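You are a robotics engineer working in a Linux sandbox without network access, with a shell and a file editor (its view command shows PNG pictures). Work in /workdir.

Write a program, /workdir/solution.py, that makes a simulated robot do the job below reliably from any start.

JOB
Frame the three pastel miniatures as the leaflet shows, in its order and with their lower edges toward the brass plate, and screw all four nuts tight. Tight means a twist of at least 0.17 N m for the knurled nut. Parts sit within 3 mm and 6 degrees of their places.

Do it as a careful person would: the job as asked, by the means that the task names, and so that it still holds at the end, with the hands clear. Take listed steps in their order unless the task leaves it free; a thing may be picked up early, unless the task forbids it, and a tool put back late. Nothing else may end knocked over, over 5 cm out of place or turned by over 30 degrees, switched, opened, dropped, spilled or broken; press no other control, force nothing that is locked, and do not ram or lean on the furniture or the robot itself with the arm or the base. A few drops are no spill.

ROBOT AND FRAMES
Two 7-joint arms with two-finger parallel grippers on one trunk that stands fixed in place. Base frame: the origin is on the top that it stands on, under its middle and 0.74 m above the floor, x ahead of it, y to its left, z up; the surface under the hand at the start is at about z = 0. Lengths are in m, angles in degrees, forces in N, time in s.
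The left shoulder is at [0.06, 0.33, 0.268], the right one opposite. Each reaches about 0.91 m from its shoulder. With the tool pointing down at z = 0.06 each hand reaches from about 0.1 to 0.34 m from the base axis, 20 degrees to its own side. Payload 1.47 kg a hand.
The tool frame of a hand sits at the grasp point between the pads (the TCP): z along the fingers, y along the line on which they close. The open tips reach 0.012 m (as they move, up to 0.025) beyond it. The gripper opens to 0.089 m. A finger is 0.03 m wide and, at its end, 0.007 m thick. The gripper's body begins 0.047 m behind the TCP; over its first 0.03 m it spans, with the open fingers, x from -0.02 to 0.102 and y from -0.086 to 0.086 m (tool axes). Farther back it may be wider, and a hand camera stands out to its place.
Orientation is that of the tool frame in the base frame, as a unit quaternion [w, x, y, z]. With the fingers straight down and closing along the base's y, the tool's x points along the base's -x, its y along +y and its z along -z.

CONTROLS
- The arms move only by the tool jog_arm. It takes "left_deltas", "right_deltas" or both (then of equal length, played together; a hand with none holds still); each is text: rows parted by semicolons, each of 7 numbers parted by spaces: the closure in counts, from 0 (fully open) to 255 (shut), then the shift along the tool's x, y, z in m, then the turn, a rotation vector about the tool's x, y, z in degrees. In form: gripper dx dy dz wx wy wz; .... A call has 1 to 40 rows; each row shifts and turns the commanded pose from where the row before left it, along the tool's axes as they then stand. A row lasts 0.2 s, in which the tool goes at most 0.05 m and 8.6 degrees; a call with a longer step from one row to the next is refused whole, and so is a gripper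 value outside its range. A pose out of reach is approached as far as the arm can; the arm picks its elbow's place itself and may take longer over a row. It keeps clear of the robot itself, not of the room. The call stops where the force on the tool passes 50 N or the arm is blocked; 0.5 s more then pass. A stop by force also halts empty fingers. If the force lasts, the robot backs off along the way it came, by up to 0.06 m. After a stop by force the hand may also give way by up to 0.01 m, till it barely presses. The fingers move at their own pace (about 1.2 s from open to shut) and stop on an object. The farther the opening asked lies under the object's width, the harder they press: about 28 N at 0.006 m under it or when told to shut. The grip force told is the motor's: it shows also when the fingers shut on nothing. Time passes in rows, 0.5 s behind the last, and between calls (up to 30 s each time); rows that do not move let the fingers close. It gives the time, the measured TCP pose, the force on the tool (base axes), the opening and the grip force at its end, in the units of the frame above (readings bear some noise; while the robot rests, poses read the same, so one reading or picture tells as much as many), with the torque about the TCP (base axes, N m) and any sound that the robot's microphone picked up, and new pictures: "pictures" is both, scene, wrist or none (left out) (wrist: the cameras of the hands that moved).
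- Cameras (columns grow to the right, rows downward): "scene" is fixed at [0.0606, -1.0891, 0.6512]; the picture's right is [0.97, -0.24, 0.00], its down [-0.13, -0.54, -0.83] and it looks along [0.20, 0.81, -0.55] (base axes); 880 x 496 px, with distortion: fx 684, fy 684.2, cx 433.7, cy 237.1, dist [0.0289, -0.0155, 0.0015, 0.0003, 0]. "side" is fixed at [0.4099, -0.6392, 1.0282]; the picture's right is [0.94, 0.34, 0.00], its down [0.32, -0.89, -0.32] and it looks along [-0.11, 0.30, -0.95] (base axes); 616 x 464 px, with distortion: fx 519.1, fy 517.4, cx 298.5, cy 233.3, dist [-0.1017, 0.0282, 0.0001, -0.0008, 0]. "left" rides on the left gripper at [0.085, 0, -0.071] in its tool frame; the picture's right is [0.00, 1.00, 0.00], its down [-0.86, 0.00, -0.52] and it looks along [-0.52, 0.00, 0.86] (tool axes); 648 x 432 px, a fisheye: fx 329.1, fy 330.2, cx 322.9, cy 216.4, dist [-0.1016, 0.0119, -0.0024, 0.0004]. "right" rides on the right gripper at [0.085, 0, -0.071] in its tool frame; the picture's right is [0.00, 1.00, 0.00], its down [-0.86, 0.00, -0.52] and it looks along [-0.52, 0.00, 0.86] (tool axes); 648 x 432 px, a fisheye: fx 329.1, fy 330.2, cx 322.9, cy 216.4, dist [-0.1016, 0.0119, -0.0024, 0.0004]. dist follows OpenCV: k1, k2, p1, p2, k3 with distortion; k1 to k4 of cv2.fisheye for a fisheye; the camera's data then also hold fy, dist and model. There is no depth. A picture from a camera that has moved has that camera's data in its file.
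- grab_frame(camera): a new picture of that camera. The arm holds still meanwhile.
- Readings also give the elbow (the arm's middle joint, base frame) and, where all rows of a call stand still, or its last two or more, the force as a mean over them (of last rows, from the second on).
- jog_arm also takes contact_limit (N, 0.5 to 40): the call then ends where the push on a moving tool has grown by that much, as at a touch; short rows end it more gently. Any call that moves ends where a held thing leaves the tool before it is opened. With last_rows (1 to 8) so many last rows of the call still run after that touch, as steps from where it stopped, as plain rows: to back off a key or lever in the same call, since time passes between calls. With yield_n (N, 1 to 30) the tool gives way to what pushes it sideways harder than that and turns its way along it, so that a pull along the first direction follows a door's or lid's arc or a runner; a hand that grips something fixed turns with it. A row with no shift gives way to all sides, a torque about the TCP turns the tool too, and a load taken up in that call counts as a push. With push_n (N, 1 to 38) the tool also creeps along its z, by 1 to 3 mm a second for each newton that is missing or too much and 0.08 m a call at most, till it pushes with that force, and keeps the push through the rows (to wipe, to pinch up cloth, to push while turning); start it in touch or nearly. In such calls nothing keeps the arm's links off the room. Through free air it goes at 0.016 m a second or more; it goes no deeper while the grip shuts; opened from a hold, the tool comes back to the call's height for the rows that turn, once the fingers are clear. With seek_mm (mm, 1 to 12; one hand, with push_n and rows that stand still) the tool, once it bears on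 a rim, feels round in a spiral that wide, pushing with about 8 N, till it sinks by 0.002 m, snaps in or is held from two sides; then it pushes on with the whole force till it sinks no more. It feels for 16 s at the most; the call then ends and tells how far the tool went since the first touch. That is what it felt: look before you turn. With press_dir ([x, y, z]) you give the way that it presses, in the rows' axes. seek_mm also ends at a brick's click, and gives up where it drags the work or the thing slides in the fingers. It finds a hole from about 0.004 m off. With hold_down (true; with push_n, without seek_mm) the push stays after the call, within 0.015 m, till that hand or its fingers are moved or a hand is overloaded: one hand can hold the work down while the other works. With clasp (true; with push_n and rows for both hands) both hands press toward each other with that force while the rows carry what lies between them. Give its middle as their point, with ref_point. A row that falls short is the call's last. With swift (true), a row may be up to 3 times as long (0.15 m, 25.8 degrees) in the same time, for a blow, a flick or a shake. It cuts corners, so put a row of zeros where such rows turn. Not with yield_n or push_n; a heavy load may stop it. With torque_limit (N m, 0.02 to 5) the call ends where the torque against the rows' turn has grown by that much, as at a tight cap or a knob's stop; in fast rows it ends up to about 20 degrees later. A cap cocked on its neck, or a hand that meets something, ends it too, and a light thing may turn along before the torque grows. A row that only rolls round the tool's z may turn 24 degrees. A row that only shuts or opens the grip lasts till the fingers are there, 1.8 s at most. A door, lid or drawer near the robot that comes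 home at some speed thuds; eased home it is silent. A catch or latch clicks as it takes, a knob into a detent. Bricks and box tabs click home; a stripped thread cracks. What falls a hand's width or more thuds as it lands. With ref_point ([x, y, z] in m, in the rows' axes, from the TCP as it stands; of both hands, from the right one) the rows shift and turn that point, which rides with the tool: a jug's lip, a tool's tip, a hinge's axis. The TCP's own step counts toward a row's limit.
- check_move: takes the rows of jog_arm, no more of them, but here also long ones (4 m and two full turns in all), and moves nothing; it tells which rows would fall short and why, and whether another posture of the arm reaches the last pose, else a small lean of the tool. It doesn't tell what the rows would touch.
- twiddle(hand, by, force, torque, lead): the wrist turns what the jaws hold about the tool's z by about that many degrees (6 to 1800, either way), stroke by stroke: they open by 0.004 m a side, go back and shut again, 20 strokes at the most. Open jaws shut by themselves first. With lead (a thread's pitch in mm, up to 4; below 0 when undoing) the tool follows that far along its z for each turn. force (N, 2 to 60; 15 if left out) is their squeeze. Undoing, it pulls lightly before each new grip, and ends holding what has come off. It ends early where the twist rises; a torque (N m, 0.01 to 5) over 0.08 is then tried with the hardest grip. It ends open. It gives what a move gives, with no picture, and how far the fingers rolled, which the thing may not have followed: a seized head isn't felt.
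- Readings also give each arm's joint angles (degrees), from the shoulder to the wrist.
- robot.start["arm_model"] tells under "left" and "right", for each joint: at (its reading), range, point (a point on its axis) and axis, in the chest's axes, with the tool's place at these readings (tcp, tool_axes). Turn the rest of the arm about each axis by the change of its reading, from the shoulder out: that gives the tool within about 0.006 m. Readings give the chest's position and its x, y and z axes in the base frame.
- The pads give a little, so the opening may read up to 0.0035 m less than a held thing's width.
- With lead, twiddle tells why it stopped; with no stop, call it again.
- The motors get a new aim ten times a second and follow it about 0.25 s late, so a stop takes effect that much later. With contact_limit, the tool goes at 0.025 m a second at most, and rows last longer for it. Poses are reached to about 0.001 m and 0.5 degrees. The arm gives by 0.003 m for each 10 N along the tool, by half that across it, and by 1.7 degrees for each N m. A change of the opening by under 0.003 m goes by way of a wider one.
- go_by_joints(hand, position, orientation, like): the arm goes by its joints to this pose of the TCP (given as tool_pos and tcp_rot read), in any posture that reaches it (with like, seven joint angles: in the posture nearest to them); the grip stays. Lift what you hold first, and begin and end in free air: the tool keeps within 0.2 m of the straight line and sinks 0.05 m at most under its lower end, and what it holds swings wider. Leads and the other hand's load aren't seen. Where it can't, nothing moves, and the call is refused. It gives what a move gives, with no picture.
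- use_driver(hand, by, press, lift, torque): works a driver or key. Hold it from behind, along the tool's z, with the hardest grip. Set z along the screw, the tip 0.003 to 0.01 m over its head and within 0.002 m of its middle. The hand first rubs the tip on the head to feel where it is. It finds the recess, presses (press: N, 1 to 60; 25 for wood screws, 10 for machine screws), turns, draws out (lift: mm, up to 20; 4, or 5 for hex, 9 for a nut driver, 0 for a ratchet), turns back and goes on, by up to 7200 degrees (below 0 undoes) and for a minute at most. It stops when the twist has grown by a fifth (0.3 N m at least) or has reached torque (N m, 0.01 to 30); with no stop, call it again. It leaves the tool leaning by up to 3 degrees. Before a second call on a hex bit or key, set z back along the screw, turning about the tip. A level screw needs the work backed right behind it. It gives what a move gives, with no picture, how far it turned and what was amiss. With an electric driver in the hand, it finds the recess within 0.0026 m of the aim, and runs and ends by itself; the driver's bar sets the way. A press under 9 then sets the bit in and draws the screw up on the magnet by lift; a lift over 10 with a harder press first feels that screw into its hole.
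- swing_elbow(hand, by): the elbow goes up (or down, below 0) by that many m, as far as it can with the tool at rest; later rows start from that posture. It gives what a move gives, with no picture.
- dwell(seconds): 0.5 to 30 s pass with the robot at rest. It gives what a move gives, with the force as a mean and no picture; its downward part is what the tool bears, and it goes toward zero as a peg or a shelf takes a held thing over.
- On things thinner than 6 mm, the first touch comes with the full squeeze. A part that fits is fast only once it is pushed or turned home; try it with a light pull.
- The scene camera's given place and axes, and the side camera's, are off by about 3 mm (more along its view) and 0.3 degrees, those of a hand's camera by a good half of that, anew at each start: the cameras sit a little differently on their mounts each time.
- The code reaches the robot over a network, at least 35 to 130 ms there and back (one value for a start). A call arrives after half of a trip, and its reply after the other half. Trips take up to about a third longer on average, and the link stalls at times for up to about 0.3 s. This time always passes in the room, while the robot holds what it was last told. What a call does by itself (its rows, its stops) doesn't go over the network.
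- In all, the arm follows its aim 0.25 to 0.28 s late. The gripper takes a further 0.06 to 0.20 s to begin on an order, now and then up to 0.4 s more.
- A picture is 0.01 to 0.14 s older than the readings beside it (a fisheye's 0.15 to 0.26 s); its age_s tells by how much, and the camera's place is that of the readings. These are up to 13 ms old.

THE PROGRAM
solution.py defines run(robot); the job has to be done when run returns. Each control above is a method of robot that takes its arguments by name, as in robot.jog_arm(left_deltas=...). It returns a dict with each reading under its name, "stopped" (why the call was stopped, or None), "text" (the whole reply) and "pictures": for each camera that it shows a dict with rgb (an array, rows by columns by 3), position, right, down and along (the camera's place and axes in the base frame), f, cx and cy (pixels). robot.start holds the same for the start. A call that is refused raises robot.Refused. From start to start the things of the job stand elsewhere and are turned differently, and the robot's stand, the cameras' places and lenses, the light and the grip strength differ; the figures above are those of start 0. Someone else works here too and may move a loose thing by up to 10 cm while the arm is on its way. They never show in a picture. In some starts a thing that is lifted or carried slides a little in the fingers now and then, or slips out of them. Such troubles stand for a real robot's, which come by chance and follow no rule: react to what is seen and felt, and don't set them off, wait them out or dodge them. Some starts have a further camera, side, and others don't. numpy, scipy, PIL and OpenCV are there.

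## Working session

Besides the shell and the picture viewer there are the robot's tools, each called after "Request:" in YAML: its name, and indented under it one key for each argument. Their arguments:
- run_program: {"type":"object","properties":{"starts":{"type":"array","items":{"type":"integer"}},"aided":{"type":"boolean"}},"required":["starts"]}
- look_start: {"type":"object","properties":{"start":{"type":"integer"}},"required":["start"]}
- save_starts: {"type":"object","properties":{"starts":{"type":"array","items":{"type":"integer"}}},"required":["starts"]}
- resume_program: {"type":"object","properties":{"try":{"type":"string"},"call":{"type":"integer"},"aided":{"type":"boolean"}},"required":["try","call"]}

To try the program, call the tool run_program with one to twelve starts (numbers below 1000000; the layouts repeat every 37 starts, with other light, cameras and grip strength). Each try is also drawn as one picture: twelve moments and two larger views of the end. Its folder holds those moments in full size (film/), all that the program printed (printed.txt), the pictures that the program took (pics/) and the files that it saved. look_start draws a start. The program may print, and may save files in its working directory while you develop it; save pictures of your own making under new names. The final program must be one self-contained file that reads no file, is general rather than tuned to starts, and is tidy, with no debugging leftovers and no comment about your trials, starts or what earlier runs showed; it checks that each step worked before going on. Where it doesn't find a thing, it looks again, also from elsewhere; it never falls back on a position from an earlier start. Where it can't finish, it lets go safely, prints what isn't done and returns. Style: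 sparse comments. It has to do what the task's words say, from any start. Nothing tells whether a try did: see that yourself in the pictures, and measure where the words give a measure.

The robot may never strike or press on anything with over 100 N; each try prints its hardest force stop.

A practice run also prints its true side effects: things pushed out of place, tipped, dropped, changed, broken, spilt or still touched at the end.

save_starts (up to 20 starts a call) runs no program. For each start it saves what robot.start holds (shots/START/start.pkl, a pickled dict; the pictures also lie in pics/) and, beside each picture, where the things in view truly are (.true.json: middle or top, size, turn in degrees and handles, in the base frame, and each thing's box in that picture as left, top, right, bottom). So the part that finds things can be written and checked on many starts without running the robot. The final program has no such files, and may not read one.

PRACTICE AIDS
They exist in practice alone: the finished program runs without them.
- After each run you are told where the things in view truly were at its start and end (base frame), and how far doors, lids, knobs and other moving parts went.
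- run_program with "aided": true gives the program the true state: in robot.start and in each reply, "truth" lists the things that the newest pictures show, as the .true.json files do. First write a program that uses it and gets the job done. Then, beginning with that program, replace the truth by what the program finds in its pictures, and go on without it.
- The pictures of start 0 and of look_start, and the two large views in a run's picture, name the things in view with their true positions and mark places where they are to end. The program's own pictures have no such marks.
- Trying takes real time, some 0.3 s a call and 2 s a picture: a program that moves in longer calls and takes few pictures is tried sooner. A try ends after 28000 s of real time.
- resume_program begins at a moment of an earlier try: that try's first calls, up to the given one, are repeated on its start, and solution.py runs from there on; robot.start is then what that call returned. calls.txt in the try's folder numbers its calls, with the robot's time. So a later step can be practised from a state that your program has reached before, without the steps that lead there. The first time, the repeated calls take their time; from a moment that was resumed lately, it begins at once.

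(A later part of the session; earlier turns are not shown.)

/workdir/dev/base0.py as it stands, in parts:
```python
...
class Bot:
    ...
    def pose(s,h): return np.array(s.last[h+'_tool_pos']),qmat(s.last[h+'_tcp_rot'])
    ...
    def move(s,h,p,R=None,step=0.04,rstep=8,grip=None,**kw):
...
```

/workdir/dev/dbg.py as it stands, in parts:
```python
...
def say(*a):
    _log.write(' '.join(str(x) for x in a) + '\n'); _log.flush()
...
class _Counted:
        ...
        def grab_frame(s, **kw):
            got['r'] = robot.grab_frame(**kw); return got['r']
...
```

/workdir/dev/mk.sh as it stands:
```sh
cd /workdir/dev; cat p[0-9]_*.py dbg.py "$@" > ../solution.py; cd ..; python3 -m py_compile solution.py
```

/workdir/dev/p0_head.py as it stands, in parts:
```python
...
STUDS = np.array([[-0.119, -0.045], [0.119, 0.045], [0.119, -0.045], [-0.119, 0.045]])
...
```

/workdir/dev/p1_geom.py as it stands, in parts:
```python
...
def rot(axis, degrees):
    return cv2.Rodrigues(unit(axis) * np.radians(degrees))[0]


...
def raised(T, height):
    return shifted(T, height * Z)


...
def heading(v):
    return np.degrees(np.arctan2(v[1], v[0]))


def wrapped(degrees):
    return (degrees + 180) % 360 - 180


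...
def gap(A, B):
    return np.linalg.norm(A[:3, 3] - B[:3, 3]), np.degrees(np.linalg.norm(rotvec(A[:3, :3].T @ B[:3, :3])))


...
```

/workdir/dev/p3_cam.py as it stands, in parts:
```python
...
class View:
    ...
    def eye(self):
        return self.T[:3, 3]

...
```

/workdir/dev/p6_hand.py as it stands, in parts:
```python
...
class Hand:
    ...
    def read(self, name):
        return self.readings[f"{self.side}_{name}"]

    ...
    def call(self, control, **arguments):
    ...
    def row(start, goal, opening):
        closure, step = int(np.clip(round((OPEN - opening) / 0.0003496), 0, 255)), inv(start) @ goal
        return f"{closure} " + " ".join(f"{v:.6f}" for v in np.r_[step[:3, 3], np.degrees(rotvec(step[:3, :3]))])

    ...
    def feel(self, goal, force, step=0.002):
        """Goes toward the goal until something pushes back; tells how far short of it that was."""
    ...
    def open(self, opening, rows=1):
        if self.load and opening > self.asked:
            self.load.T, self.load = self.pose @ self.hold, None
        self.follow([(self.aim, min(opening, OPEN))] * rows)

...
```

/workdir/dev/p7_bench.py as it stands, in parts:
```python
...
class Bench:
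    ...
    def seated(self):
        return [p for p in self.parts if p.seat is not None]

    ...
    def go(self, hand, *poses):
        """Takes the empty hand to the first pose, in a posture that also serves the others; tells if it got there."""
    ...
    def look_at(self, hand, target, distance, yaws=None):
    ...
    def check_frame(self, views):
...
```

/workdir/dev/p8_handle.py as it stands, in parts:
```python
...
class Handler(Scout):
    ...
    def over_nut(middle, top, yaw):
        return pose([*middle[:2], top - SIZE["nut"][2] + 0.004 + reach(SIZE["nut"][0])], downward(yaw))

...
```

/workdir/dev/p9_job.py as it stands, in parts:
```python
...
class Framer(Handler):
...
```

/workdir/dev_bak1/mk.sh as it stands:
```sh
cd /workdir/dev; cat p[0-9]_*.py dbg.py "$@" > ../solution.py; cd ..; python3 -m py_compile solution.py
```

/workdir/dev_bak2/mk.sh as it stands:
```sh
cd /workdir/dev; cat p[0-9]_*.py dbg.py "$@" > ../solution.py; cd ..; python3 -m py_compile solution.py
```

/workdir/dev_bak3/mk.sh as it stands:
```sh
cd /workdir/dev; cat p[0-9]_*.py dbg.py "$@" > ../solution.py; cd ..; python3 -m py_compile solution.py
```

```bash
cd /workdir; cat dev/e10.py; grep -v "^    view" runs/023_start0/log.txt | cut -c1-420 | tail -60
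```

```text
def run(robot):
  try:
    b,x=restore(robot,Framer,'020_start0/state_258.pkl'); hand=b.right; seat=x['seat']
    def t(): 
        v=b.look(hand); say('   TRUTH',[(t['name'][:7],t['centre'],t['yaw'],t['tilt']) for t in _TRUTH['now'] if 'back' in t['name'] or ('nut' in t['name'] and t['centre'][2]>0.03)]); return v
    for off in ([0,0.004,0],[0,0.003,0],[0,0.002,0],[0,0.001,0]):
        goal=shifted(b.frame@seat@inv(hand.hold),off); hand.move(raised(goal,0.004))
        hand.feel(raised(goal,-0.005),5); say('OFF',off,'depth %.4f'%(hand.pose[2,3]-goal[2,3])); t()
        if hand.pose[2,3]-goal[2,3]<-0.001: break
        hand.move(raised(hand.aim,0.004))
    hand.open(0.034,rows=3); t()
    for tq in (0.25,0.25,0.25,0.35,0.5,0.7,1.0):
        r=hand.call('twiddle',hand=hand.side,by=1800,force=15,torque=tq,lead=1.0); say(tq); t()
  except Exception: say(_tb.format_exc())
    r jog #259 360s [ 0.3829 -0.1286  0.0819] o0.0247 F [0.0, -0.3, -0.3]    follow<move<run<<module>
    r jog #260 361s [ 0.3828 -0.1296  0.0778] o0.0244 F [-0.3, -2.0, -2.8]  TOUCH  feel<run<<module>
OFF [0, 0.004, 0] depth -0.0013
   TRUTH [('knurled', [0.383, -0.129, 0.057], -94.0, 0), ('frame b', [0.428, -0.248, 0.03], -90.0, 0)]
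    r jog #263 363s [ 0.3836 -0.1275  0.0832] o0.0244 F [-0.2, 0.2, -0.5]    follow<move<run<<module>
    r jog #264 364s [ 0.3832 -0.129   0.085 ] o0.0244 F [0.7, 0.4, 0.1]    follow<move<run<<module>
    r jog #265 366s [ 0.3832 -0.1289  0.0778] o0.0244 F [0.1, 0.0, -0.5]  TOUCH  feel<run<<module>
OFF [0, 0.003, 0] depth -0.0013
   TRUTH [('knurled', [0.383, -0.129, 0.056], -94.0, 0), ('frame b', [0.427, -0.248, 0.03], -90.0, 0)]
    r jog #268 368s [ 0.3831 -0.129   0.0778] o0.0342 F [-0.5, 0.0, -0.8]    follow<open<run<<module>
   TRUTH [('knurled', [0.383, -0.129, 0.056], -94.0, 0), ('frame b', [0.427, -0.248, 0.03], -90.0, 0)]
    r twi #271 434s [ 0.3823 -0.1284  0.0746] o0.0380 F [-0.1, 0.4, -0.8]   {'fingers rolled': 1010.0, 'strokes': 7} run<<module>
0.25
   TRUTH [('knurled', [0.382, -0.128, 0.053], -24.0, 0), ('frame b', [0.427, -0.247, 0.03], -90.0, 0)]
    r twi #274 498s [ 0.381  -0.1281  0.0726] o0.0380 F [0.0, 0.4, -1.0]   {'fingers rolled': 890.0, 'strokes': 6} run<<module>
0.25
   TRUTH [('knurled', [0.381, -0.128, 0.05], 165.0, 0), ('frame b', [0.426, -0.247, 0.03], -90.0, 0)]
    r twi #277 534s [ 0.3806 -0.1282  0.0713] o0.0380 F [0.6, -0.8, -0.4]  the twist at the wrist rose to the torque asked for {'fingers rolled': 258.0, 'strokes': 4} run<<module>
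0.25
   TRUTH [('knurled', [0.381, -0.128, 0.05], -115.0, 0), ('frame b', [0.426, -0.247, 0.03], -90.0, 0)]
    r twi #280 583s [ 0.3829 -0.1317  0.0713] o0.0380 F [0.2, -0.2, -0.2]  the twist at the wrist rose to the torque asked for {'fingers rolled': 210.0, 'strokes': 7} run<<module>
0.35
   TRUTH [('knurled', [0.387, -0.134, 0.05], -121.0, 0), ('frame b', [0.42, -0.257, 0.03], -96.0, 0)]
    r twi #283 637s [ 0.3868 -0.1358  0.0722] o0.0380 F [1.4, -0.3, -0.1]  the twist at the wrist rose to the torque asked for {'fingers rolled': 489.0, 'strokes': 6} run<<module>
0.5
   TRUTH [('knurled', [0.388, -0.135, 0.05], -142.0, 0), ('frame b', [0.389, -0.262, 0.03], -110.0, 0)]
    r twi #286 670s [ 0.3878 -0.1357  0.0716] o0.0575 F [-0.1, 0.3, 0.2]  it turns too hard, or the strokes slip, at about 0.50 N m {'fingers rolled': 152.0, 'strokes': 4} run<<module>
0.7
   TRUTH [('knurled', [0.394, -0.131, 0.05], -142.0, 0), ('frame b', [0.39, -0.259, 0.03], -112.0, 0)]
    r twi #289 691s [ 0.3888 -0.1349  0.0701] o0.0001 F [-0.1, -0.9, 0.3]  the grip shut on nothing {'fingers rolled': 106.0, 'strokes': 2} run<<module>
1.0
   TRUTH [('knurled', [0.411, -0.156, 0.05], -148.0, 0), ('frame b', [0.394, -0.282, 0.03], -119.0, 0)]
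```

```bash
cd /workdir; cat > dev/e19.py <<'E'

_as0 = Framer.assemble
def _assemble(b):
    _as0(b); h = b.main
    def rel(nut):
        r = h.robot.grab_frame(camera=h.side)['truth']; r = r.get('things') if isinstance(r, dict) else r
        n = min((t for t in r if 'knurled' in t['name']), key=lambda t: np.linalg.norm(nut.middle - t['centre']))
        f = [t for t in r if 'frame back' in t['name']][0]
        return 'rel %.0f frame %s %.0f' % (wrapped(n['yaw'] - f['yaw']), f['centre'][:2], f['yaw'])
    def turn(rows, each, limit=None):
        h.open(0.012, rows=2); T0 = h.pose
        kw = {'torque_limit': limit} if limit else {}
        r = h.call('jog_arm', **kw, **{h.side + '_deltas': '; '.join([h.row(np.eye(4), pose(R=rot(Z, each)), 0.012)] * rows)})
        h.aim = h.pose; out = 'rolled %.1f tz %.2f %s' % (gap(T0, h.pose)[1], h.read('wrist_torque')[2], (r['stopped'] or '')[:110])
        h.open(0.033, rows=2); return out
    for i, nut in enumerate(sorted((p for p in b.seated() if p.kind == 'nut'), key=lambda p: np.argmin(np.linalg.norm(STUDS - p.seat[:2, 3], axis=1)))):
        b.check_frame([b.look_at(h, b.frame[:3, 3], 0.2)]); h.open(0.037)
        for t in (0, 90, -90, 180):
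            T = b.over_nut(nut.middle, nut.T[2, 3], heading(h.aim[:3, 0]) + t)
            if b.go(h, raised(T, 0.04), T, T @ pose(R=rot(Z, -40)), T, T @ pose(R=rot(Z, 40))): break
        h.move(raised(T, 0.018)); h.feel(T, 4); say('TQ nut', i, 'as left', rel(nut))
        say('TQ   hold 0.17', turn(12, 1, 0.17), rel(nut))
        say('TQ   undo', turn(12, -3), rel(nut))
        for limit in (0.08, 0.12, 0.17, 0.21, 0.25):
            say('TQ   limit', limit, turn(36, 1, limit), rel(nut))
        h.move(raised(h.aim, 0.05))
Framer.assemble = _assemble
E
sh dev/mk.sh trace.py e19.py
```

```text
(no output)
```

Request:
run_program:
  starts: [38,60,69,72]
  aided: true

```text
start 38: the program ran to its end; ended at 1401 s after 575 calls; force stops 0; side effects: none; picture: runs/046_start38/film.png
truly, at the start (base frame, m): sunset miniature middle [0.173, -0.099, 0.006], turned -179.0 degrees; birch miniature middle [0.315, 0.2, 0.016], turned 178.0 degrees; moonlight miniature middle [0.187, 0.13, 0.011], turned -76.0 degrees; spacer bar middle [0.397, -0.07, 0.017], turned -39.0 degrees; spacer bar middle [0.524, -0.149, 0.016], turned -103.0 degrees; acrylic pane middle [0.373, 0.425, 0.04], turned 0.0 degrees; knurled nut middle [0.189, 0.001, 0.008], turned -73.0 degrees; knurled nut middle [0.408, -0.196, 0.018], turned -78.0 degrees; knurled nut middle [0.355, -0.211, 0.018], turned -29.0 degrees; knurled nut middle [0.297, -0.071, 0.018], turned 36.0 degrees; frame back middle [0.428, 0.15, 0.03], turned -90.0 degrees; leaflet middle [0.652, 0.167, 0.133], turned -90.0 degrees; framing work board middle [0.373, 0.15, 0.019], turned -90.0 degrees
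truly, at the end (base frame, m): sunset miniature middle [0.426, 0.226, 0.028], turned -91.0 degrees; birch miniature middle [0.424, 0.154, 0.028], turned -91.0 degrees; moonlight miniature middle [0.423, 0.082, 0.028], turned -91.0 degrees; spacer bar middle [0.422, 0.273, 0.031], turned -91.0 degrees; spacer bar middle [0.418, 0.036, 0.031], turned 89.0 degrees; acrylic pane middle [0.42, 0.153, 0.04], turned 89.0 degrees; knurled nut middle [0.464, 0.034, 0.05], turned -91.0 degrees; knurled nut middle [0.374, 0.036, 0.05], turned -102.0 degrees; knurled nut middle [0.467, 0.272, 0.05], turned -46.0 degrees; knurled nut middle [0.377, 0.274, 0.05], turned 17.0 degrees

start 60: the program ran to its end; ended at 1564 s after 692 calls; force stops 0; side effects: none; picture: runs/046_start60/film.png
truly, at the start (base frame, m): sunset miniature middle [0.501, -0.436, 0.016], turned -152.0 degrees; birch miniature middle [0.327, -0.218, 0.016], turned 20.0 degrees; moonlight miniature middle [0.376, -0.324, 0.016], turned -165.0 degrees; spacer bar middle [0.709, -0.576, 0.017], turned 151.0 degrees; spacer bar middle [0.517, -0.618, 0.007], turned 14.0 degrees; acrylic pane middle [0.317, -0.072, 0.04], turned 45.0 degrees; knurled nut middle [0.74, -0.399, 0.018], turned -171.0 degrees; knurled nut middle [0.424, -0.407, 0.012], turned -102.0 degrees; knurled nut middle [0.59, -0.41, 0.018], turned 135.0 degrees; knurled nut middle [0.453, -0.499, 0.008], turned -10.0 degrees; leaflet middle [0.655, -0.03, 0.133], turned -46.0 degrees; framing work board middle [0.511, -0.267, 0.019], turned -45.0 degrees; frame back middle [0.55, -0.228, 0.03], turned -45.0 degrees
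truly, at the end (base frame, m): sunset miniature middle [0.501, -0.176, 0.028], turned -46.0 degrees; birch miniature middle [0.551, -0.227, 0.028], turned -46.0 degrees; moonlight miniature middle [0.602, -0.279, 0.028], turned -46.0 degrees; spacer bar middle [0.465, -0.145, 0.031], turned 135.0 degrees; spacer bar middle [0.63, -0.315, 0.031], turned -46.0 degrees; acrylic pane middle [0.547, -0.23, 0.04], turned -46.0 degrees; knurled nut middle [0.663, -0.284, 0.05], turned 169.0 degrees; knurled nut middle [0.598, -0.347, 0.05], turned -59.0 degrees; knurled nut middle [0.433, -0.176, 0.05], turned 116.0 degrees; knurled nut middle [0.498, -0.113, 0.05], turned -29.0 degrees; leaflet middle [0.655, -0.03, 0.133], turned -46.0 degrees
Setback: the moonlight cannot reach its seat.
Setback: the nut slipped out of the fingers.

start 69: the program ran to its end; ended at 1684 s after 732 calls; force stops 0; side effects: none; picture: runs/046_start69/film.png
truly, at the start (base frame, m): sunset miniature middle [0.141, -0.219, 0.006], turned 31.0 degrees; birch miniature middle [0.324, 0.313, 0.016], turned 3.0 degrees; moonlight miniature middle [0.225, 0.019, 0.016], turned -58.0 degrees; spacer bar middle [0.502, -0.085, 0.017], turned -169.0 degrees; spacer bar middle [0.378, -0.2, 0.017], turned -8.0 degrees; acrylic pane middle [0.373, 0.425, 0.04], turned 0.0 degrees; knurled nut middle [0.355, -0.066, 0.018], turned -63.0 degrees; knurled nut middle [0.435, -0.12, 0.018], turned 153.0 degrees; knurled nut middle [0.25, -0.18, 0.018], turned 118.0 degrees; knurled nut middle [0.31, -0.088, 0.018], turned 172.0 degrees; frame back middle [0.428, 0.15, 0.03], turned -90.0 degrees; leaflet middle [0.645, 0.113, 0.133], turned -90.0 degrees; framing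 work board middle [0.373, 0.15, 0.019], turned -90.0 degrees
truly, at the end (base frame, m): sunset miniature middle [0.425, 0.225, 0.028], turned -91.0 degrees; birch miniature middle [0.423, 0.153, 0.028], turned -91.0 degrees; moonlight miniature middle [0.422, 0.081, 0.028], turned -91.0 degrees; spacer bar middle [0.422, 0.272, 0.031], turned 89.0 degrees; spacer bar middle [0.417, 0.035, 0.031], turned -91.0 degrees; acrylic pane middle [0.42, 0.153, 0.04], turned 89.0 degrees; knurled nut middle [0.377, 0.273, 0.05], turned -81.0 degrees; knurled nut middle [0.372, 0.035, 0.05], turned 123.0 degrees; knurled nut middle [0.467, 0.271, 0.05], turned 95.0 degrees; knurled nut middle [0.462, 0.033, 0.05], turned 151.0 degrees
Setback: the sunset cannot reach its seat.
Setback: the birch slipped out of the fingers.
Setback: the bar slipped out of the fingers.
Setback: the nut slipped out of the fingers.

start 72: the program ran to its end; ended at 1527 s after 652 calls; force stops 0; side effects: none; picture: runs/046_start72/film.png
truly, at the start (base frame, m): sunset miniature middle [0.221, -0.477, 0.015], turned -3.0 degrees; birch miniature middle [0.26, -0.398, 0.016], turned -90.0 degrees; moonlight miniature middle [0.242, -0.171, 0.016], turned -65.0 degrees; spacer bar middle [0.433, -0.505, 0.017], turned -90.0 degrees; spacer bar middle [0.473, -0.6, 0.017], turned -154.0 degrees; acrylic pane middle [0.373, -0.025, 0.04], turned 0.0 degrees; knurled nut middle [0.332, -0.592, 0.018], turned -55.0 degrees; knurled nut middle [0.319, -0.452, 0.018], turned 95.0 degrees; knurled nut middle [0.403, -0.467, 0.018], turned 74.0 degrees; knurled nut middle [0.189, -0.606, 0.008], turned -82.0 degrees; frame back middle [0.428, -0.3, 0.03], turned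 -90.0 degrees; framing work board middle [0.373, -0.3, 0.019], turned -90.0 degrees; leaflet middle [0.642, -0.336, 0.133], turned -88.0 degrees
truly, at the end (base frame, m): sunset miniature middle [0.428, -0.23, 0.028], turned -91.0 degrees; birch miniature middle [0.427, -0.301, 0.028], turned -91.0 degrees; moonlight miniature middle [0.426, -0.373, 0.028], turned -91.0 degrees; spacer bar middle [0.426, -0.182, 0.031], turned -91.0 degrees; spacer bar middle [0.422, -0.421, 0.031], turned 89.0 degrees; acrylic pane middle [0.425, -0.301, 0.04], turned -91.0 degrees; knurled nut middle [0.376, -0.419, 0.05], turned -83.0 degrees; knurled nut middle [0.466, -0.421, 0.05], turned 79.0 degrees; knurled nut middle [0.381, -0.181, 0.05], turned 58.0 degrees; knurled nut middle [0.471, -0.183, 0.05], turned -99.0 degrees
Setback: the nut is not where it was seen.
Setback: the nut is not where it was seen.
```

```bash
cd /workdir; cp dev/final_v1.py solution.py; grep -h "^TQ" runs/046*/log.txt | head -3; for d in runs/046*; do echo == $d; grep "^TQ" $d/log.txt | sed 's/stopped in row \([0-9]*\).*rel/STOP\1 rel/' | cut -c3-120; done
```

```text
TQ nut 0 as left rel 104 frame [0.421, 0.154] -91
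TQ   hold 0.17 rolled 0.4 tz -0.12 stopped in row 2 (left hand): the torque grew by the amount asked; the commanded pose is now the measured one rel 104 frame [0.421, 0.154] -91
TQ   undo rolled 36.3 tz 0.00  rel 133 frame [0.421, 0.154] -91
== runs/046_start38
 nut 0 as left rel 104 frame [0.421, 0.154] -91
   hold 0.17 rolled 0.4 tz -0.12 STOP2 rel 104 frame [0.421, 0.154] -91
   undo rolled 36.3 tz 0.00  rel 133 frame [0.421, 0.154] -91
   limit 0.08 rolled 15.5 tz -0.07 STOP17 rel 119 frame [0.421, 0.154] -91
   limit 0.12 rolled 1.9 tz -0.06 STOP3 rel 117 frame [0.421, 0.154] -91
   limit 0.17 rolled 4.7 tz -0.12 STOP6 rel 113 frame [0.421, 0.154] -91
   limit 0.21 rolled 7.0 tz -0.22 STOP9 rel 109 frame [0.421, 0.154] -91
   limit 0.25 rolled 3.0 tz 0.02 STOP4 rel 108 frame [0.421, 0.154] -91
 nut 1 as left rel -3 frame [0.421, 0.154] -91
   hold 0.17 rolled 0.7 tz -0.20 STOP3 rel -3 frame [0.421, 0.154] -91
   undo rolled 36.0 tz 0.02  rel 20 frame [0.421, 0.154] -91
   limit 0.08 rolled 7.7 tz -0.08 STOP9 rel 13 frame [0.421, 0.154] -91
   limit 0.12 rolled 6.0 tz 0.01 STOP7 rel 7 frame [0.421, 0.154] -91
   limit 0.17 rolled 3.5 tz -0.05 STOP5 rel 3 frame [0.421, 0.154] -91
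   limit 0.21 rolled 2.3 tz -0.02 STOP4 rel 2 frame [0.421, 0.154] -91
   limit 0.25 rolled 3.8 tz -0.10 STOP6 rel -1 frame [0.421, 0.154] -91
 nut 2 as left rel -11 frame [0.421, 0.154] -91
   hold 0.17 rolled 0.4 tz -0.08 STOP2 rel -11 frame [0.421, 0.154] -91
   undo rolled 35.5 tz -0.21  rel -11 frame [0.421, 0.154] -91
   limit 0.08 rolled 0.5 tz -0.15 STOP2 rel -10 frame [0.421, 0.154] -91
   limit 0.12 rolled 0.4 tz -0.12 STOP2 rel -10 frame [0.421, 0.154] -91
   limit 0.17 rolled 0.8 tz -0.19 STOP3 rel -10 frame [0.421, 0.154] -91
   limit 0.21 rolled 13.7 tz -0.12 STOP15 rel -11 frame [0.421, 0.154] -91
   limit 0.25 rolled 0.4 tz -0.10 STOP3 rel -11 frame [0.421, 0.154] -91
 nut 3 as left rel 39 frame [0.421, 0.154] -91
   hold 0.17 rolled 0.3 tz -0.13 STOP2 rel 39 frame [0.421, 0.154] -91
   undo rolled 36.2 tz -0.06  rel 64 frame [0.42, 0.154] -91
   limit 0.08 rolled 5.5 tz -0.03 STOP7 rel 58 frame [0.421, 0.154] -91
   limit 0.12 rolled 5.4 tz -0.06 STOP7 rel 53 frame [0.421, 0.154] -91
   limit 0.17 rolled 9.7 tz -0.09 STOP11 rel 46 frame [0.421, 0.154] -91
   limit 0.21 rolled 0.8 tz -0.17 STOP3 rel 45 frame [0.421, 0.154] -91
   limit 0.25 rolled 1.4 tz -0.01 STOP3 rel 45 frame [0.421, 0.154] -91
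== runs/046_start60
 nut 0 as left rel 159 frame [0.549, -0.229] -46
   hold 0.17 rolled 0.4 tz -0.04 STOP2 rel 159 frame [0.549, -0.23] -46
   undo rolled 36.2 tz 0.00  rel -167 frame [0.549, -0.23] -46
   limit 0.08 rolled 17.1 tz -0.04 STOP18 rel 176 frame [0.549, -0.23] -46
   limit 0.12 rolled 6.1 tz 0.00 STOP7 rel 170 frame [0.549, -0.23] -46
   limit 0.17 rolled 4.3 tz 0.00 STOP6 rel 166 frame [0.549, -0.23] -46
   limit 0.21 rolled 3.3 tz 0.07 STOP5 rel 163 frame [0.549, -0.23] -46
   limit 0.25 rolled 1.3 tz -0.17 STOP3 rel 162 frame [0.549, -0.23] -46
 nut 1 as left rel -145 frame [0.549, -0.23] -46
   hold 0.17 rolled 0.7 tz -0.20 STOP3 rel -145 frame [0.549, -0.23] -46
   undo rolled 35.9 tz -0.03  rel -121 frame [0.549, -0.23] -46
   limit 0.08 rolled 9.2 tz 0.03 STOP10 rel -130 frame [0.549, -0.23] -46
   limit 0.12 rolled 5.4 tz -0.10 STOP7 rel -136 frame [0.549, -0.23] -46
   limit 0.17 rolled 1.7 tz -0.06 STOP3 rel -137 frame [0.549, -0.23] -46
   limit 0.21 rolled 6.4 tz -0.12 STOP8 rel -143 frame [0.549, -0.23] -46
   limit 0.25 rolled 4.6 tz -0.13 STOP6 rel -145 frame [0.549, -0.23] -46
 nut 2 as left rel -18 frame [0.549, -0.23] -46
   hold 0.17 rolled 0.4 tz -0.14 STOP2 rel -18 frame [0.549, -0.23] -46
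   undo rolled 36.1 tz -0.04  rel 12 frame [0.549, -0.23] -46
   limit 0.08 rolled 11.6 tz -0.05 STOP13 rel 1 frame [0.548, -0.23] -46
   limit 0.12 rolled 8.3 tz -0.08 STOP9 rel -7 frame [0.548, -0.23] -46
   limit 0.17 rolled 1.4 tz -0.01 STOP3 rel -9 frame [0.548, -0.23] -46
   limit 0.21 rolled 6.1 tz -0.11 STOP7 rel -13 frame [0.548, -0.23] -46
   limit 0.25 rolled 0.7 tz -0.12 STOP3 rel -13 frame [0.548, -0.23] -46
 nut 3 as left rel 9 frame [0.548, -0.23] -46
   hold 0.17 rolled 0.6 tz -0.13 STOP2 rel 9 frame [0.548, -0.23] -46
   undo rolled 35.7 tz -0.03  rel 35 frame [0.548, -0.23] -46
   limit 0.08 rolled 4.4 tz -0.06 STOP5 rel 31 frame [0.548, -0.23] -46
   limit 0.12 rolled 5.5 tz -0.05 STOP7 rel 26 frame [0.548, -0.23] -46
   limit 0.17 rolled 6.6 tz -0.19 STOP8 rel 20 frame [0.548, -0.23] -46
   limit 0.21 rolled 0.9 tz -0.09 STOP3 rel 20 frame [0.548, -0.23] -46
   limit 0.25 rolled 4.6 tz -0.07 STOP6 rel 17 frame [0.548, -0.23] -46
== runs/046_start69
 nut 0 as left rel 12 frame [0.421, 0.152] -91
   hold 0.17 rolled 0.6 tz -0.07 STOP2 rel 12 frame [0.421, 0.152] -91
   undo rolled 36.3 tz -0.05  rel 44 frame [0.421, 0.152] -91
   limit 0.08 rolled 21.7 tz 0.01 STOP22 rel 23 frame [0.421, 0.153] -91
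   limit 0.12 rolled 4.5 tz 0.01 STOP6 rel 18 frame [0.421, 0.153] -91
   limit 0.17 rolled 3.8 tz 0.06 STOP5 rel 16 frame [0.421, 0.153] -91
   limit 0.21 rolled 3.7 tz 0.07 STOP5 rel 13 frame [0.421, 0.153] -91
   limit 0.25 rolled 3.8 tz -0.06 STOP6 rel 11 frame [0.421, 0.153] -91
 nut 1 as left rel -115 frame [0.421, 0.153] -91
   hold 0.17 rolled 10.2 tz 0.00 STOP12 rel -115 frame [0.421, 0.153] -91
   undo rolled 36.0 tz 0.01  rel -81 frame [0.421, 0.153] -91
   limit 0.08 rolled 22.7 tz -0.04 STOP24 rel -103 frame [0.42, 0.153] -91
   limit 0.12 rolled 5.1 tz 0.00 STOP6 rel -108 frame [0.42, 0.153] -91
   limit 0.17 rolled 8.8 tz -0.07 STOP10 rel -114 frame [0.42, 0.153] -91
   limit 0.21 rolled 1.0 tz -0.07 STOP3 rel -114 frame [0.42, 0.153] -91
   limit 0.25 rolled 35.4 tz 0.17  rel -118 frame [0.42, 0.153] -91
 nut 2 as left rel -146 frame [0.42, 0.153] -91
   hold 0.17 rolled 0.5 tz -0.06 STOP2 rel -146 frame [0.42, 0.153] -91
   undo rolled 35.7 tz -0.13  rel -146 frame [0.42, 0.153] -91
   limit 0.08 rolled 0.3 tz -0.10 STOP2 rel -146 frame [0.42, 0.153] -91
   limit 0.12 rolled 0.3 tz -0.10 STOP2 rel -146 frame [0.42, 0.153] -91
   limit 0.17 rolled 13.5 tz -0.05 STOP15 rel -146 frame [0.42, 0.153] -91
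   limit 0.21 rolled 0.5 tz -0.10 STOP3 rel -146 frame [0.42, 0.153] -91
   limit 0.25 rolled 0.7 tz -0.10 STOP3 rel -146 frame [0.42, 0.153] -91
 nut 3 as left rel -173 frame [0.42, 0.153] -91
   hold 0.17 rolled 3.4 tz -0.08 STOP4 rel -173 frame [0.42, 0.153] -91
   undo rolled 35.6 tz -0.12  rel -173 frame [0.42, 0.153] -91
   limit 0.08 rolled 0.6 tz -0.14 STOP3 rel -173 frame [0.42, 0.153] -91
   limit 0.12 rolled 0.6 tz -0.15 STOP3 rel -172 frame [0.42, 0.153] -91
   limit 0.17 rolled 10.4 tz -0.10 STOP11 rel -173 frame [0.42, 0.153] -91
   limit 0.21 rolled 1.4 tz -0.03 STOP3 rel -173 frame [0.42, 0.153] -91
   limit 0.25 rolled 35.4 tz 0.06  rel -174 frame [0.42, 0.153] -91
== runs/046_start72
 nut 0 as left rel 143 frame [0.426, -0.3] -90
   hold 0.17 rolled 0.9 tz -0.20 STOP3 rel 143 frame [0.426, -0.3] -90
   undo rolled 35.8 tz -0.01  rel 178 frame [0.426, -0.3] -90
   limit 0.08 rolled 17.8 tz -0.04 STOP19 rel 161 frame [0.426, -0.3] -90
   limit 0.12 rolled 4.3 tz -0.07 STOP6 rel 156 frame [0.426, -0.3] -90
   limit 0.17 rolled 4.7 tz -0.07 STOP7 rel 152 frame [0.425, -0.301] -90
   limit 0.21 rolled 2.5 tz 0.03 STOP4 rel 149 frame [0.425, -0.301] -90
   limit 0.25 rolled 5.7 tz -0.19 STOP7 rel 149 frame [0.425, -0.301] -90
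 nut 1 as left rel 170 frame [0.425, -0.301] -90
   hold 0.17 rolled 3.3 tz -0.20 STOP5 rel 170 frame [0.425, -0.301] -90
   undo rolled 35.9 tz 0.01  rel -154 frame [0.425, -0.301] -90
   limit 0.08 rolled 24.7 tz 0.03 STOP27 rel -179 frame [0.425, -0.301] -90
   limit 0.12 rolled 4.4 tz -0.09 STOP5 rel 177 frame [0.425, -0.301] -90
   limit 0.17 rolled 4.5 tz 0.00 STOP6 rel 173 frame [0.425, -0.301] -91
   limit 0.21 rolled 1.2 tz -0.17 STOP3 rel 173 frame [0.425, -0.302] -91
   limit 0.25 rolled 3.9 tz -0.09 STOP5 rel 170 frame [0.424, -0.302] -91
 nut 2 as left rel 8 frame [0.424, -0.302] -91
   hold 0.17 rolled 0.4 tz 0.00 STOP2 rel 8 frame [0.424, -0.302] -91
   undo rolled 35.4 tz -0.03  rel 9 frame [0.424, -0.302] -91
   limit 0.08 rolled 0.5 tz -0.09 STOP2 rel 9 frame [0.424, -0.301] -91
   limit 0.12 rolled 0.6 tz -0.10 STOP3 rel 9 frame [0.424, -0.301] -91
   limit 0.17 rolled 0.6 tz -0.19 STOP3 rel 9 frame [0.424, -0.301] -91
   limit 0.21 rolled 0.6 tz -0.13 STOP3 rel 9 frame [0.424, -0.301] -91
   limit 0.25 rolled 0.5 tz -0.18 STOP3 rel 8 frame [0.424, -0.301] -91
 nut 3 as left rel -15 frame [0.424, -0.301] -91
   hold 0.17 rolled 11.5 tz 0.05 STOP12 rel -15 frame [0.424, -0.301] -91
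   undo rolled 36.2 tz 0.00  rel 18 frame [0.423, -0.301] -91
   limit 0.08 rolled 13.2 tz -0.05 STOP14 rel 4 frame [0.423, -0.301] -91
   limit 0.12 rolled 5.4 tz -0.11 STOP7 rel -1 frame [0.423, -0.301] -91
   limit 0.17 rolled 4.2 tz 0.01 STOP6 rel -5 frame [0.424, -0.301] -91
   limit 0.21 rolled 3.4 tz 0.07 STOP5 rel -7 frame [0.424, -0.301] -91
   limit 0.25 rolled 1.5 tz -0.05 STOP3 rel -8 frame [0.424, -0.301] -91
```

```bash
cd /workdir && cmp solution.py dev/final_v1.py && echo same && wc -l solution.py && python3 dev/lint.py; ls; ls dev
```

```text
same
2378 solution.py
unused local mat_outline {'eye'}
unused local board_outline {'eye'}
unused local leaflet_outline {'eye'}
unused local pane_outline {'eye'}
unused local far_edge_outline {'eye'}
undefined set()
long [] lines 2378
__pycache__
dev
dev_bak1
dev_bak2
dev_bak3
dev_bak4
dev_bak5
dev_bak6
dev_bak7
pics
runs
shots
solution.py
start0
v
aid.py
ba0.pkl
base0.py
dbg.py
drops.py
e10.py
e11.py
e12.py
e13.py
e14.py
e15.py
e16.py
e17.py
e18.py
e19.py
e6.py
e7.py
e8.py
e9.py
ed.py
fast.py
final_v1.py
h.pkl
jams.py
lg.sh
lib.py
lint.py
loc.py
mk.sh
mont.py
old
p0_head.py
p1_geom.py
p2_kin.py
p3_cam.py
p4_fit.py
p5_parts.py
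p6_hand.py
p7_bench.py
p7_scout.py
p8_handle.py
p9_job.py
rectfn.py
res.py
sum.sh
sv.py
t_ba.py
t_ba2.py
t_chart.py
t_clr.py
t_d2.py
t_d3.py
t_d4.py
t_d5.py
t_dist.py
t_drop.py
t_g.py
t_h.py
t_jam.py
t_kin.py
t_m.py
t_mast.py
t_name.py
t_nb.py
t_pane.py
t_ph.py
t_plan.py
t_pn.py
t_pp.py
t_pp2.py
t_pp3.py
t_rect.py
t_side.py
t_spot.py
t_u.py
t_u2.py
t_val.py
t_w.py
t_w2.py
t_w3.py
t_z.py
trace.py
truth.pkl
val.pkl
watch.pkl
```

Request:
run_program:
  starts: [246918,658994,563396,136551,237788,73676]

```text
start 246918: the program ran to its end; ended at 1690 s after 779 calls; force stops 0; side effects: none; picture: runs/047_start246918/film.png
truly, at the start (base frame, m): sunset miniature middle [0.174, -0.511, 0.006], turned -6.0 degrees; birch miniature middle [0.2, -0.074, 0.011], turned -2.0 degrees; moonlight miniature middle [0.264, -0.281, 0.016], turned -89.0 degrees; spacer bar middle [0.392, -0.419, 0.017], turned 150.0 degrees; spacer bar middle [0.435, -0.529, 0.017], turned -91.0 degrees; acrylic pane middle [0.373, 0.075, 0.04], turned 0.0 degrees; knurled nut middle [0.201, -0.192, 0.008], turned -118.0 degrees; knurled nut middle [0.26, -0.373, 0.018], turned 62.0 degrees; knurled nut middle [0.213, -0.425, 0.012], turned 79.0 degrees; knurled nut middle [0.168, -0.421, 0.008], turned -68.0 degrees; frame back middle [0.428, -0.2, 0.03], turned -90.0 degrees; leaflet middle [0.649, -0.177, 0.133], turned -91.0 degrees; framing work board middle [0.373, -0.2, 0.019], turned -90.0 degrees
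truly, at the end (base frame, m): sunset miniature middle [0.431, -0.121, 0.028], turned -92.0 degrees; birch miniature middle [0.428, -0.194, 0.028], turned -92.0 degrees; moonlight miniature middle [0.425, -0.265, 0.028], turned -92.0 degrees; spacer bar middle [0.428, -0.073, 0.031], turned 88.0 degrees; spacer bar middle [0.42, -0.311, 0.031], turned -92.0 degrees; acrylic pane middle [0.424, -0.193, 0.04], turned -92.0 degrees; knurled nut middle [0.465, -0.313, 0.05], turned -155.0 degrees; knurled nut middle [0.383, -0.072, 0.05], turned 38.0 degrees; knurled nut middle [0.375, -0.31, 0.05], turned -117.0 degrees; knurled nut middle [0.473, -0.076, 0.05], turned 169.0 degrees
Setback: the nut does not go onto its stud.
Setback: the nut slipped out of the fingers.
Setback: the nut does not go onto its stud.
Setback: the frame has moved.

start 658994: the program ran to its end; ended at 1209 s after 433 calls; force stops 0; side effects: none; picture: runs/047_start658994/film.png
truly, at the start (base frame, m): sunset miniature middle [0.308, 0.043, 0.016], turned -136.0 degrees; birch miniature middle [0.162, 0.153, 0.006], turned -31.0 degrees; moonlight miniature middle [0.149, 0.007, 0.006], turned 11.0 degrees; spacer bar middle [0.391, -0.224, 0.017], turned -156.0 degrees; spacer bar middle [0.287, -0.221, 0.017], turned 163.0 degrees; acrylic pane middle [0.373, 0.425, 0.04], turned 0.0 degrees; knurled nut middle [0.275, 0.128, 0.018], turned -2.0 degrees; knurled nut middle [0.197, -0.129, 0.008], turned 29.0 degrees; knurled nut middle [0.317, 0.222, 0.018], turned 167.0 degrees; knurled nut middle [0.339, -0.083, 0.018], turned -93.0 degrees; leaflet middle [0.644, 0.128, 0.133], turned -90.0 degrees; frame back middle [0.428, 0.15, 0.03], turned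 -90.0 degrees; framing work board middle [0.373, 0.15, 0.019], turned -90.0 degrees
truly, at the end (base frame, m): sunset miniature middle [0.427, 0.223, 0.028], turned -91.0 degrees; birch miniature middle [0.426, 0.15, 0.028], turned -91.0 degrees; moonlight miniature middle [0.425, 0.079, 0.028], turned -91.0 degrees; spacer bar middle [0.423, 0.27, 0.031], turned 89.0 degrees; spacer bar middle [0.42, 0.032, 0.031], turned 89.0 degrees; acrylic pane middle [0.423, 0.15, 0.04], turned 89.0 degrees; knurled nut middle [0.465, 0.031, 0.05], turned -25.0 degrees; knurled nut middle [0.469, 0.269, 0.05], turned 6.0 degrees; knurled nut middle [0.379, 0.271, 0.05], turned 145.0 degrees; knurled nut middle [0.375, 0.033, 0.05], turned -114.0 degrees

start 563396: the program ran to its end; ended at 1305 s after 499 calls; force stops 0; side effects: none; picture: runs/047_start563396/film.png
truly, at the start (base frame, m): sunset miniature middle [0.318, -0.258, 0.016], turned 177.0 degrees; birch miniature middle [0.251, -0.133, 0.016], turned -57.0 degrees; moonlight miniature middle [0.189, -0.244, 0.011], turned -17.0 degrees; spacer bar middle [0.379, -0.518, 0.017], turned 180.0 degrees; spacer bar middle [0.466, -0.528, 0.017], turned -146.0 degrees; acrylic pane middle [0.373, 0.075, 0.04], turned 0.0 degrees; knurled nut middle [0.183, -0.504, 0.008], turned 107.0 degrees; knurled nut middle [0.238, -0.378, 0.018], turned -107.0 degrees; knurled nut middle [0.294, -0.435, 0.018], turned 16.0 degrees; knurled nut middle [0.299, -0.537, 0.018], turned -79.0 degrees; frame back middle [0.428, -0.2, 0.03], turned -90.0 degrees; leaflet middle [0.641, -0.218, 0.133], turned -88.0 degrees; framing work board middle [0.373, -0.2, 0.019], turned -90.0 degrees
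truly, at the end (base frame, m): sunset miniature middle [0.432, -0.13, 0.028], turned -91.0 degrees; birch miniature middle [0.43, -0.202, 0.028], turned -91.0 degrees; moonlight miniature middle [0.429, -0.273, 0.028], turned -91.0 degrees; spacer bar middle [0.428, -0.083, 0.031], turned 89.0 degrees; spacer bar middle [0.424, -0.32, 0.031], turned 89.0 degrees; acrylic pane middle [0.427, -0.202, 0.04], turned -91.0 degrees; knurled nut middle [0.38, -0.32, 0.05], turned 86.0 degrees; knurled nut middle [0.474, -0.083, 0.05], turned -36.0 degrees; knurled nut middle [0.384, -0.082, 0.05], turned -4.0 degrees; knurled nut middle [0.47, -0.321, 0.05], turned -101.0 degrees
Setback: the nut is not where it was seen.

start 136551: the program ran to its end; ended at 1303 s after 465 calls; force stops 0; side effects: none; picture: runs/047_start136551/film.png
truly, at the start (base frame, m): sunset miniature middle [0.188, -0.235, 0.011], turned -139.0 degrees; birch miniature middle [0.264, -0.122, 0.016], turned -166.0 degrees; moonlight miniature middle [0.224, -0.412, 0.016], turned -108.0 degrees; spacer bar middle [0.146, -0.51, 0.007], turned 172.0 degrees; spacer bar middle [0.507, -0.535, 0.017], turned 12.0 degrees; acrylic pane middle [0.373, 0.025, 0.04], turned 0.0 degrees; knurled nut middle [0.476, -0.446, 0.018], turned 163.0 degrees; knurled nut middle [0.267, -0.274, 0.018], turned -164.0 degrees; knurled nut middle [0.366, -0.558, 0.018], turned -167.0 degrees; knurled nut middle [0.431, -0.558, 0.018], turned 117.0 degrees; frame back middle [0.428, -0.25, 0.03], turned -90.0 degrees; leaflet middle [0.644, -0.245, 0.133], turned -91.0 degrees; framing work board middle [0.373, -0.25, 0.019], turned -90.0 degrees
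truly, at the end (base frame, m): sunset miniature middle [0.426, -0.178, 0.028], turned -92.0 degrees; birch miniature middle [0.424, -0.25, 0.028], turned -91.0 degrees; moonlight miniature middle [0.423, -0.322, 0.028], turned -92.0 degrees; spacer bar middle [0.417, -0.368, 0.031], turned 89.0 degrees; spacer bar middle [0.423, -0.131, 0.031], turned -92.0 degrees; acrylic pane middle [0.42, -0.249, 0.04], turned -91.0 degrees; knurled nut middle [0.378, -0.13, 0.05], turned 141.0 degrees; knurled nut middle [0.463, -0.37, 0.05], turned 172.0 degrees; knurled nut middle [0.468, -0.132, 0.05], turned 164.0 degrees; knurled nut middle [0.373, -0.368, 0.05], turned 92.0 degrees

start 237788: the program ran to its end; ended at 439 s after 257 calls; force stops 0; side effects: none; picture: runs/047_start237788/film.png
truly, at the start (base frame, m): sunset miniature middle [0.335, -0.187, 0.016], turned 116.0 degrees; birch miniature middle [0.379, -0.474, 0.006], turned -64.0 degrees; moonlight miniature middle [0.563, -0.578, 0.011], turned -178.0 degrees; spacer bar middle [0.513, -0.412, 0.017], turned -87.0 degrees; spacer bar middle [0.773, -0.432, 0.017], turned 146.0 degrees; acrylic pane middle [0.317, -0.072, 0.04], turned 45.0 degrees; knurled nut middle [0.376, -0.274, 0.018], turned 15.0 degrees; knurled nut middle [0.754, -0.546, 0.018], turned 66.0 degrees; knurled nut middle [0.744, -0.325, 0.018], turned 78.0 degrees; knurled nut middle [0.381, -0.347, 0.018], turned -134.0 degrees; leaflet middle [0.698, -0.079, 0.133], turned -45.0 degrees; frame back middle [0.55, -0.228, 0.03], turned -45.0 degrees; framing work board middle [0.511, -0.267, 0.019], turned -45.0 degrees
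truly, at the end (base frame, m): sunset miniature middle [0.502, -0.174, 0.028], turned -45.0 degrees; birch miniature middle [0.553, -0.225, 0.028], turned -45.0 degrees; moonlight miniature middle [0.617, -0.406, 0.016], turned 108.0 degrees; spacer bar middle [0.513, -0.412, 0.017], turned -87.0 degrees; spacer bar middle [0.773, -0.432, 0.017], turned 146.0 degrees; acrylic pane middle [0.317, -0.072, 0.04], turned 45.0 degrees; knurled nut middle [0.376, -0.274, 0.018], turned 15.0 degrees; knurled nut middle [0.754, -0.546, 0.018], turned 66.0 degrees; knurled nut middle [0.744, -0.325, 0.018], turned 78.0 degrees; knurled nut middle [0.381, -0.347, 0.018], turned -134.0 degrees
Setback: the moonlight slipped out of the fingers.
Setback: the left hand has no place to wait.
Setback: the left hand has no place to wait.
Stopped: the moonlight could not be put in. Not done: moonlight, bar, bar, pane, nut, nut, nut, nut.

start 73676: the program ran to its end; ended at 1374 s after 502 calls; force stops 0; side effects: none; picture: runs/047_start73676/film.png
truly, at the start (base frame, m): sunset miniature middle [0.483, -0.59, 0.016], turned 16.0 degrees; birch miniature middle [0.307, -0.185, 0.016], turned 144.0 degrees; moonlight miniature middle [0.219, -0.078, 0.014], turned -1.0 degrees; spacer bar middle [0.208, -0.286, 0.013], turned 20.0 degrees; spacer bar middle [0.275, -0.526, 0.017], turned -6.0 degrees; acrylic pane middle [0.373, 0.025, 0.04], turned 0.0 degrees; knurled nut middle [0.35, -0.435, 0.018], turned -143.0 degrees; knurled nut middle [0.18, -0.528, 0.008], turned 80.0 degrees; knurled nut middle [0.481, -0.429, 0.018], turned 150.0 degrees; knurled nut middle [0.199, -0.419, 0.008], turned 60.0 degrees; frame back middle [0.428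, -0.25, 0.03], turned -90.0 degrees; framing work board middle [0.373, -0.25, 0.019], turned -90.0 degrees; leaflet middle [0.645, -0.266, 0.133], turned -92.0 degrees
truly, at the end (base frame, m): sunset miniature middle [0.429, -0.178, 0.028], turned -90.0 degrees; birch miniature middle [0.429, -0.25, 0.028], turned -90.0 degrees; moonlight miniature middle [0.429, -0.321, 0.028], turned -90.0 degrees; spacer bar middle [0.426, -0.368, 0.031], turned -90.0 degrees; spacer bar middle [0.424, -0.131, 0.031], turned -90.0 degrees; acrylic pane middle [0.426, -0.248, 0.04], turned -90.0 degrees; knurled nut middle [0.471, -0.368, 0.05], turned 140.0 degrees; knurled nut middle [0.469, -0.13, 0.05], turned 58.0 degrees; knurled nut middle [0.379, -0.131, 0.05], turned 130.0 degrees; knurled nut middle [0.381, -0.369, 0.05], turned 127.0 degrees
Setback: the nut is not where it was seen.
```

```bash
cd /workdir && cat runs/047_start237788/printed.txt; tail -n 40 runs/047_start237788/calls.txt | cut -c1-220; grep -n "no place to wait" solution.py
```

```text
Setback: the moonlight slipped out of the fingers.
Setback: the left hand has no place to wait.
Setback: the left hand has no place to wait.
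Stopped: the moonlight could not be put in. Not done: moonlight, bar, bar, pane, nut, nut, nut, nut.
218 316.9 s go_by_joints
219 318.1 s dwell
220 318.2 s grab_frame
221 319.4 s go_by_joints
222 320.5 s dwell
223 320.6 s grab_frame
224 321.9 s go_by_joints
225 323.1 s dwell
226 323.2 s grab_frame
227 338.1 s go_by_joints
228 339.7 s go_by_joints
229 340.8 s dwell
230 340.9 s grab_frame
231 344.3 s go_by_joints
232 345.5 s dwell
233 345.6 s grab_frame
234 347.3 s go_by_joints
235 348.4 s dwell
236 348.5 s grab_frame
237 352.6 s go_by_joints
238 354.4 s go_by_joints
239 355.5 s dwell
240 355.6 s grab_frame
241 357.7 s go_by_joints
242 360.1 s go_by_joints
243 391.2 s go_by_joints
244 392.9 s go_by_joints
245 395.2 s go_by_joints
246 396.2 s go_by_joints
247 397.4 s dwell
248 397.5 s grab_frame
249 399.7 s go_by_joints
250 400.8 s dwell
251 401.0 s grab_frame
252 417.8 s dwell
253 418.9 s dwell
254 435.9 s dwell
255 437.0 s dwell
256 438.2 s dwell
257 439.3 s dwell
1206:                raise Trouble(f"the {hand.side} hand has no place to wait")
```

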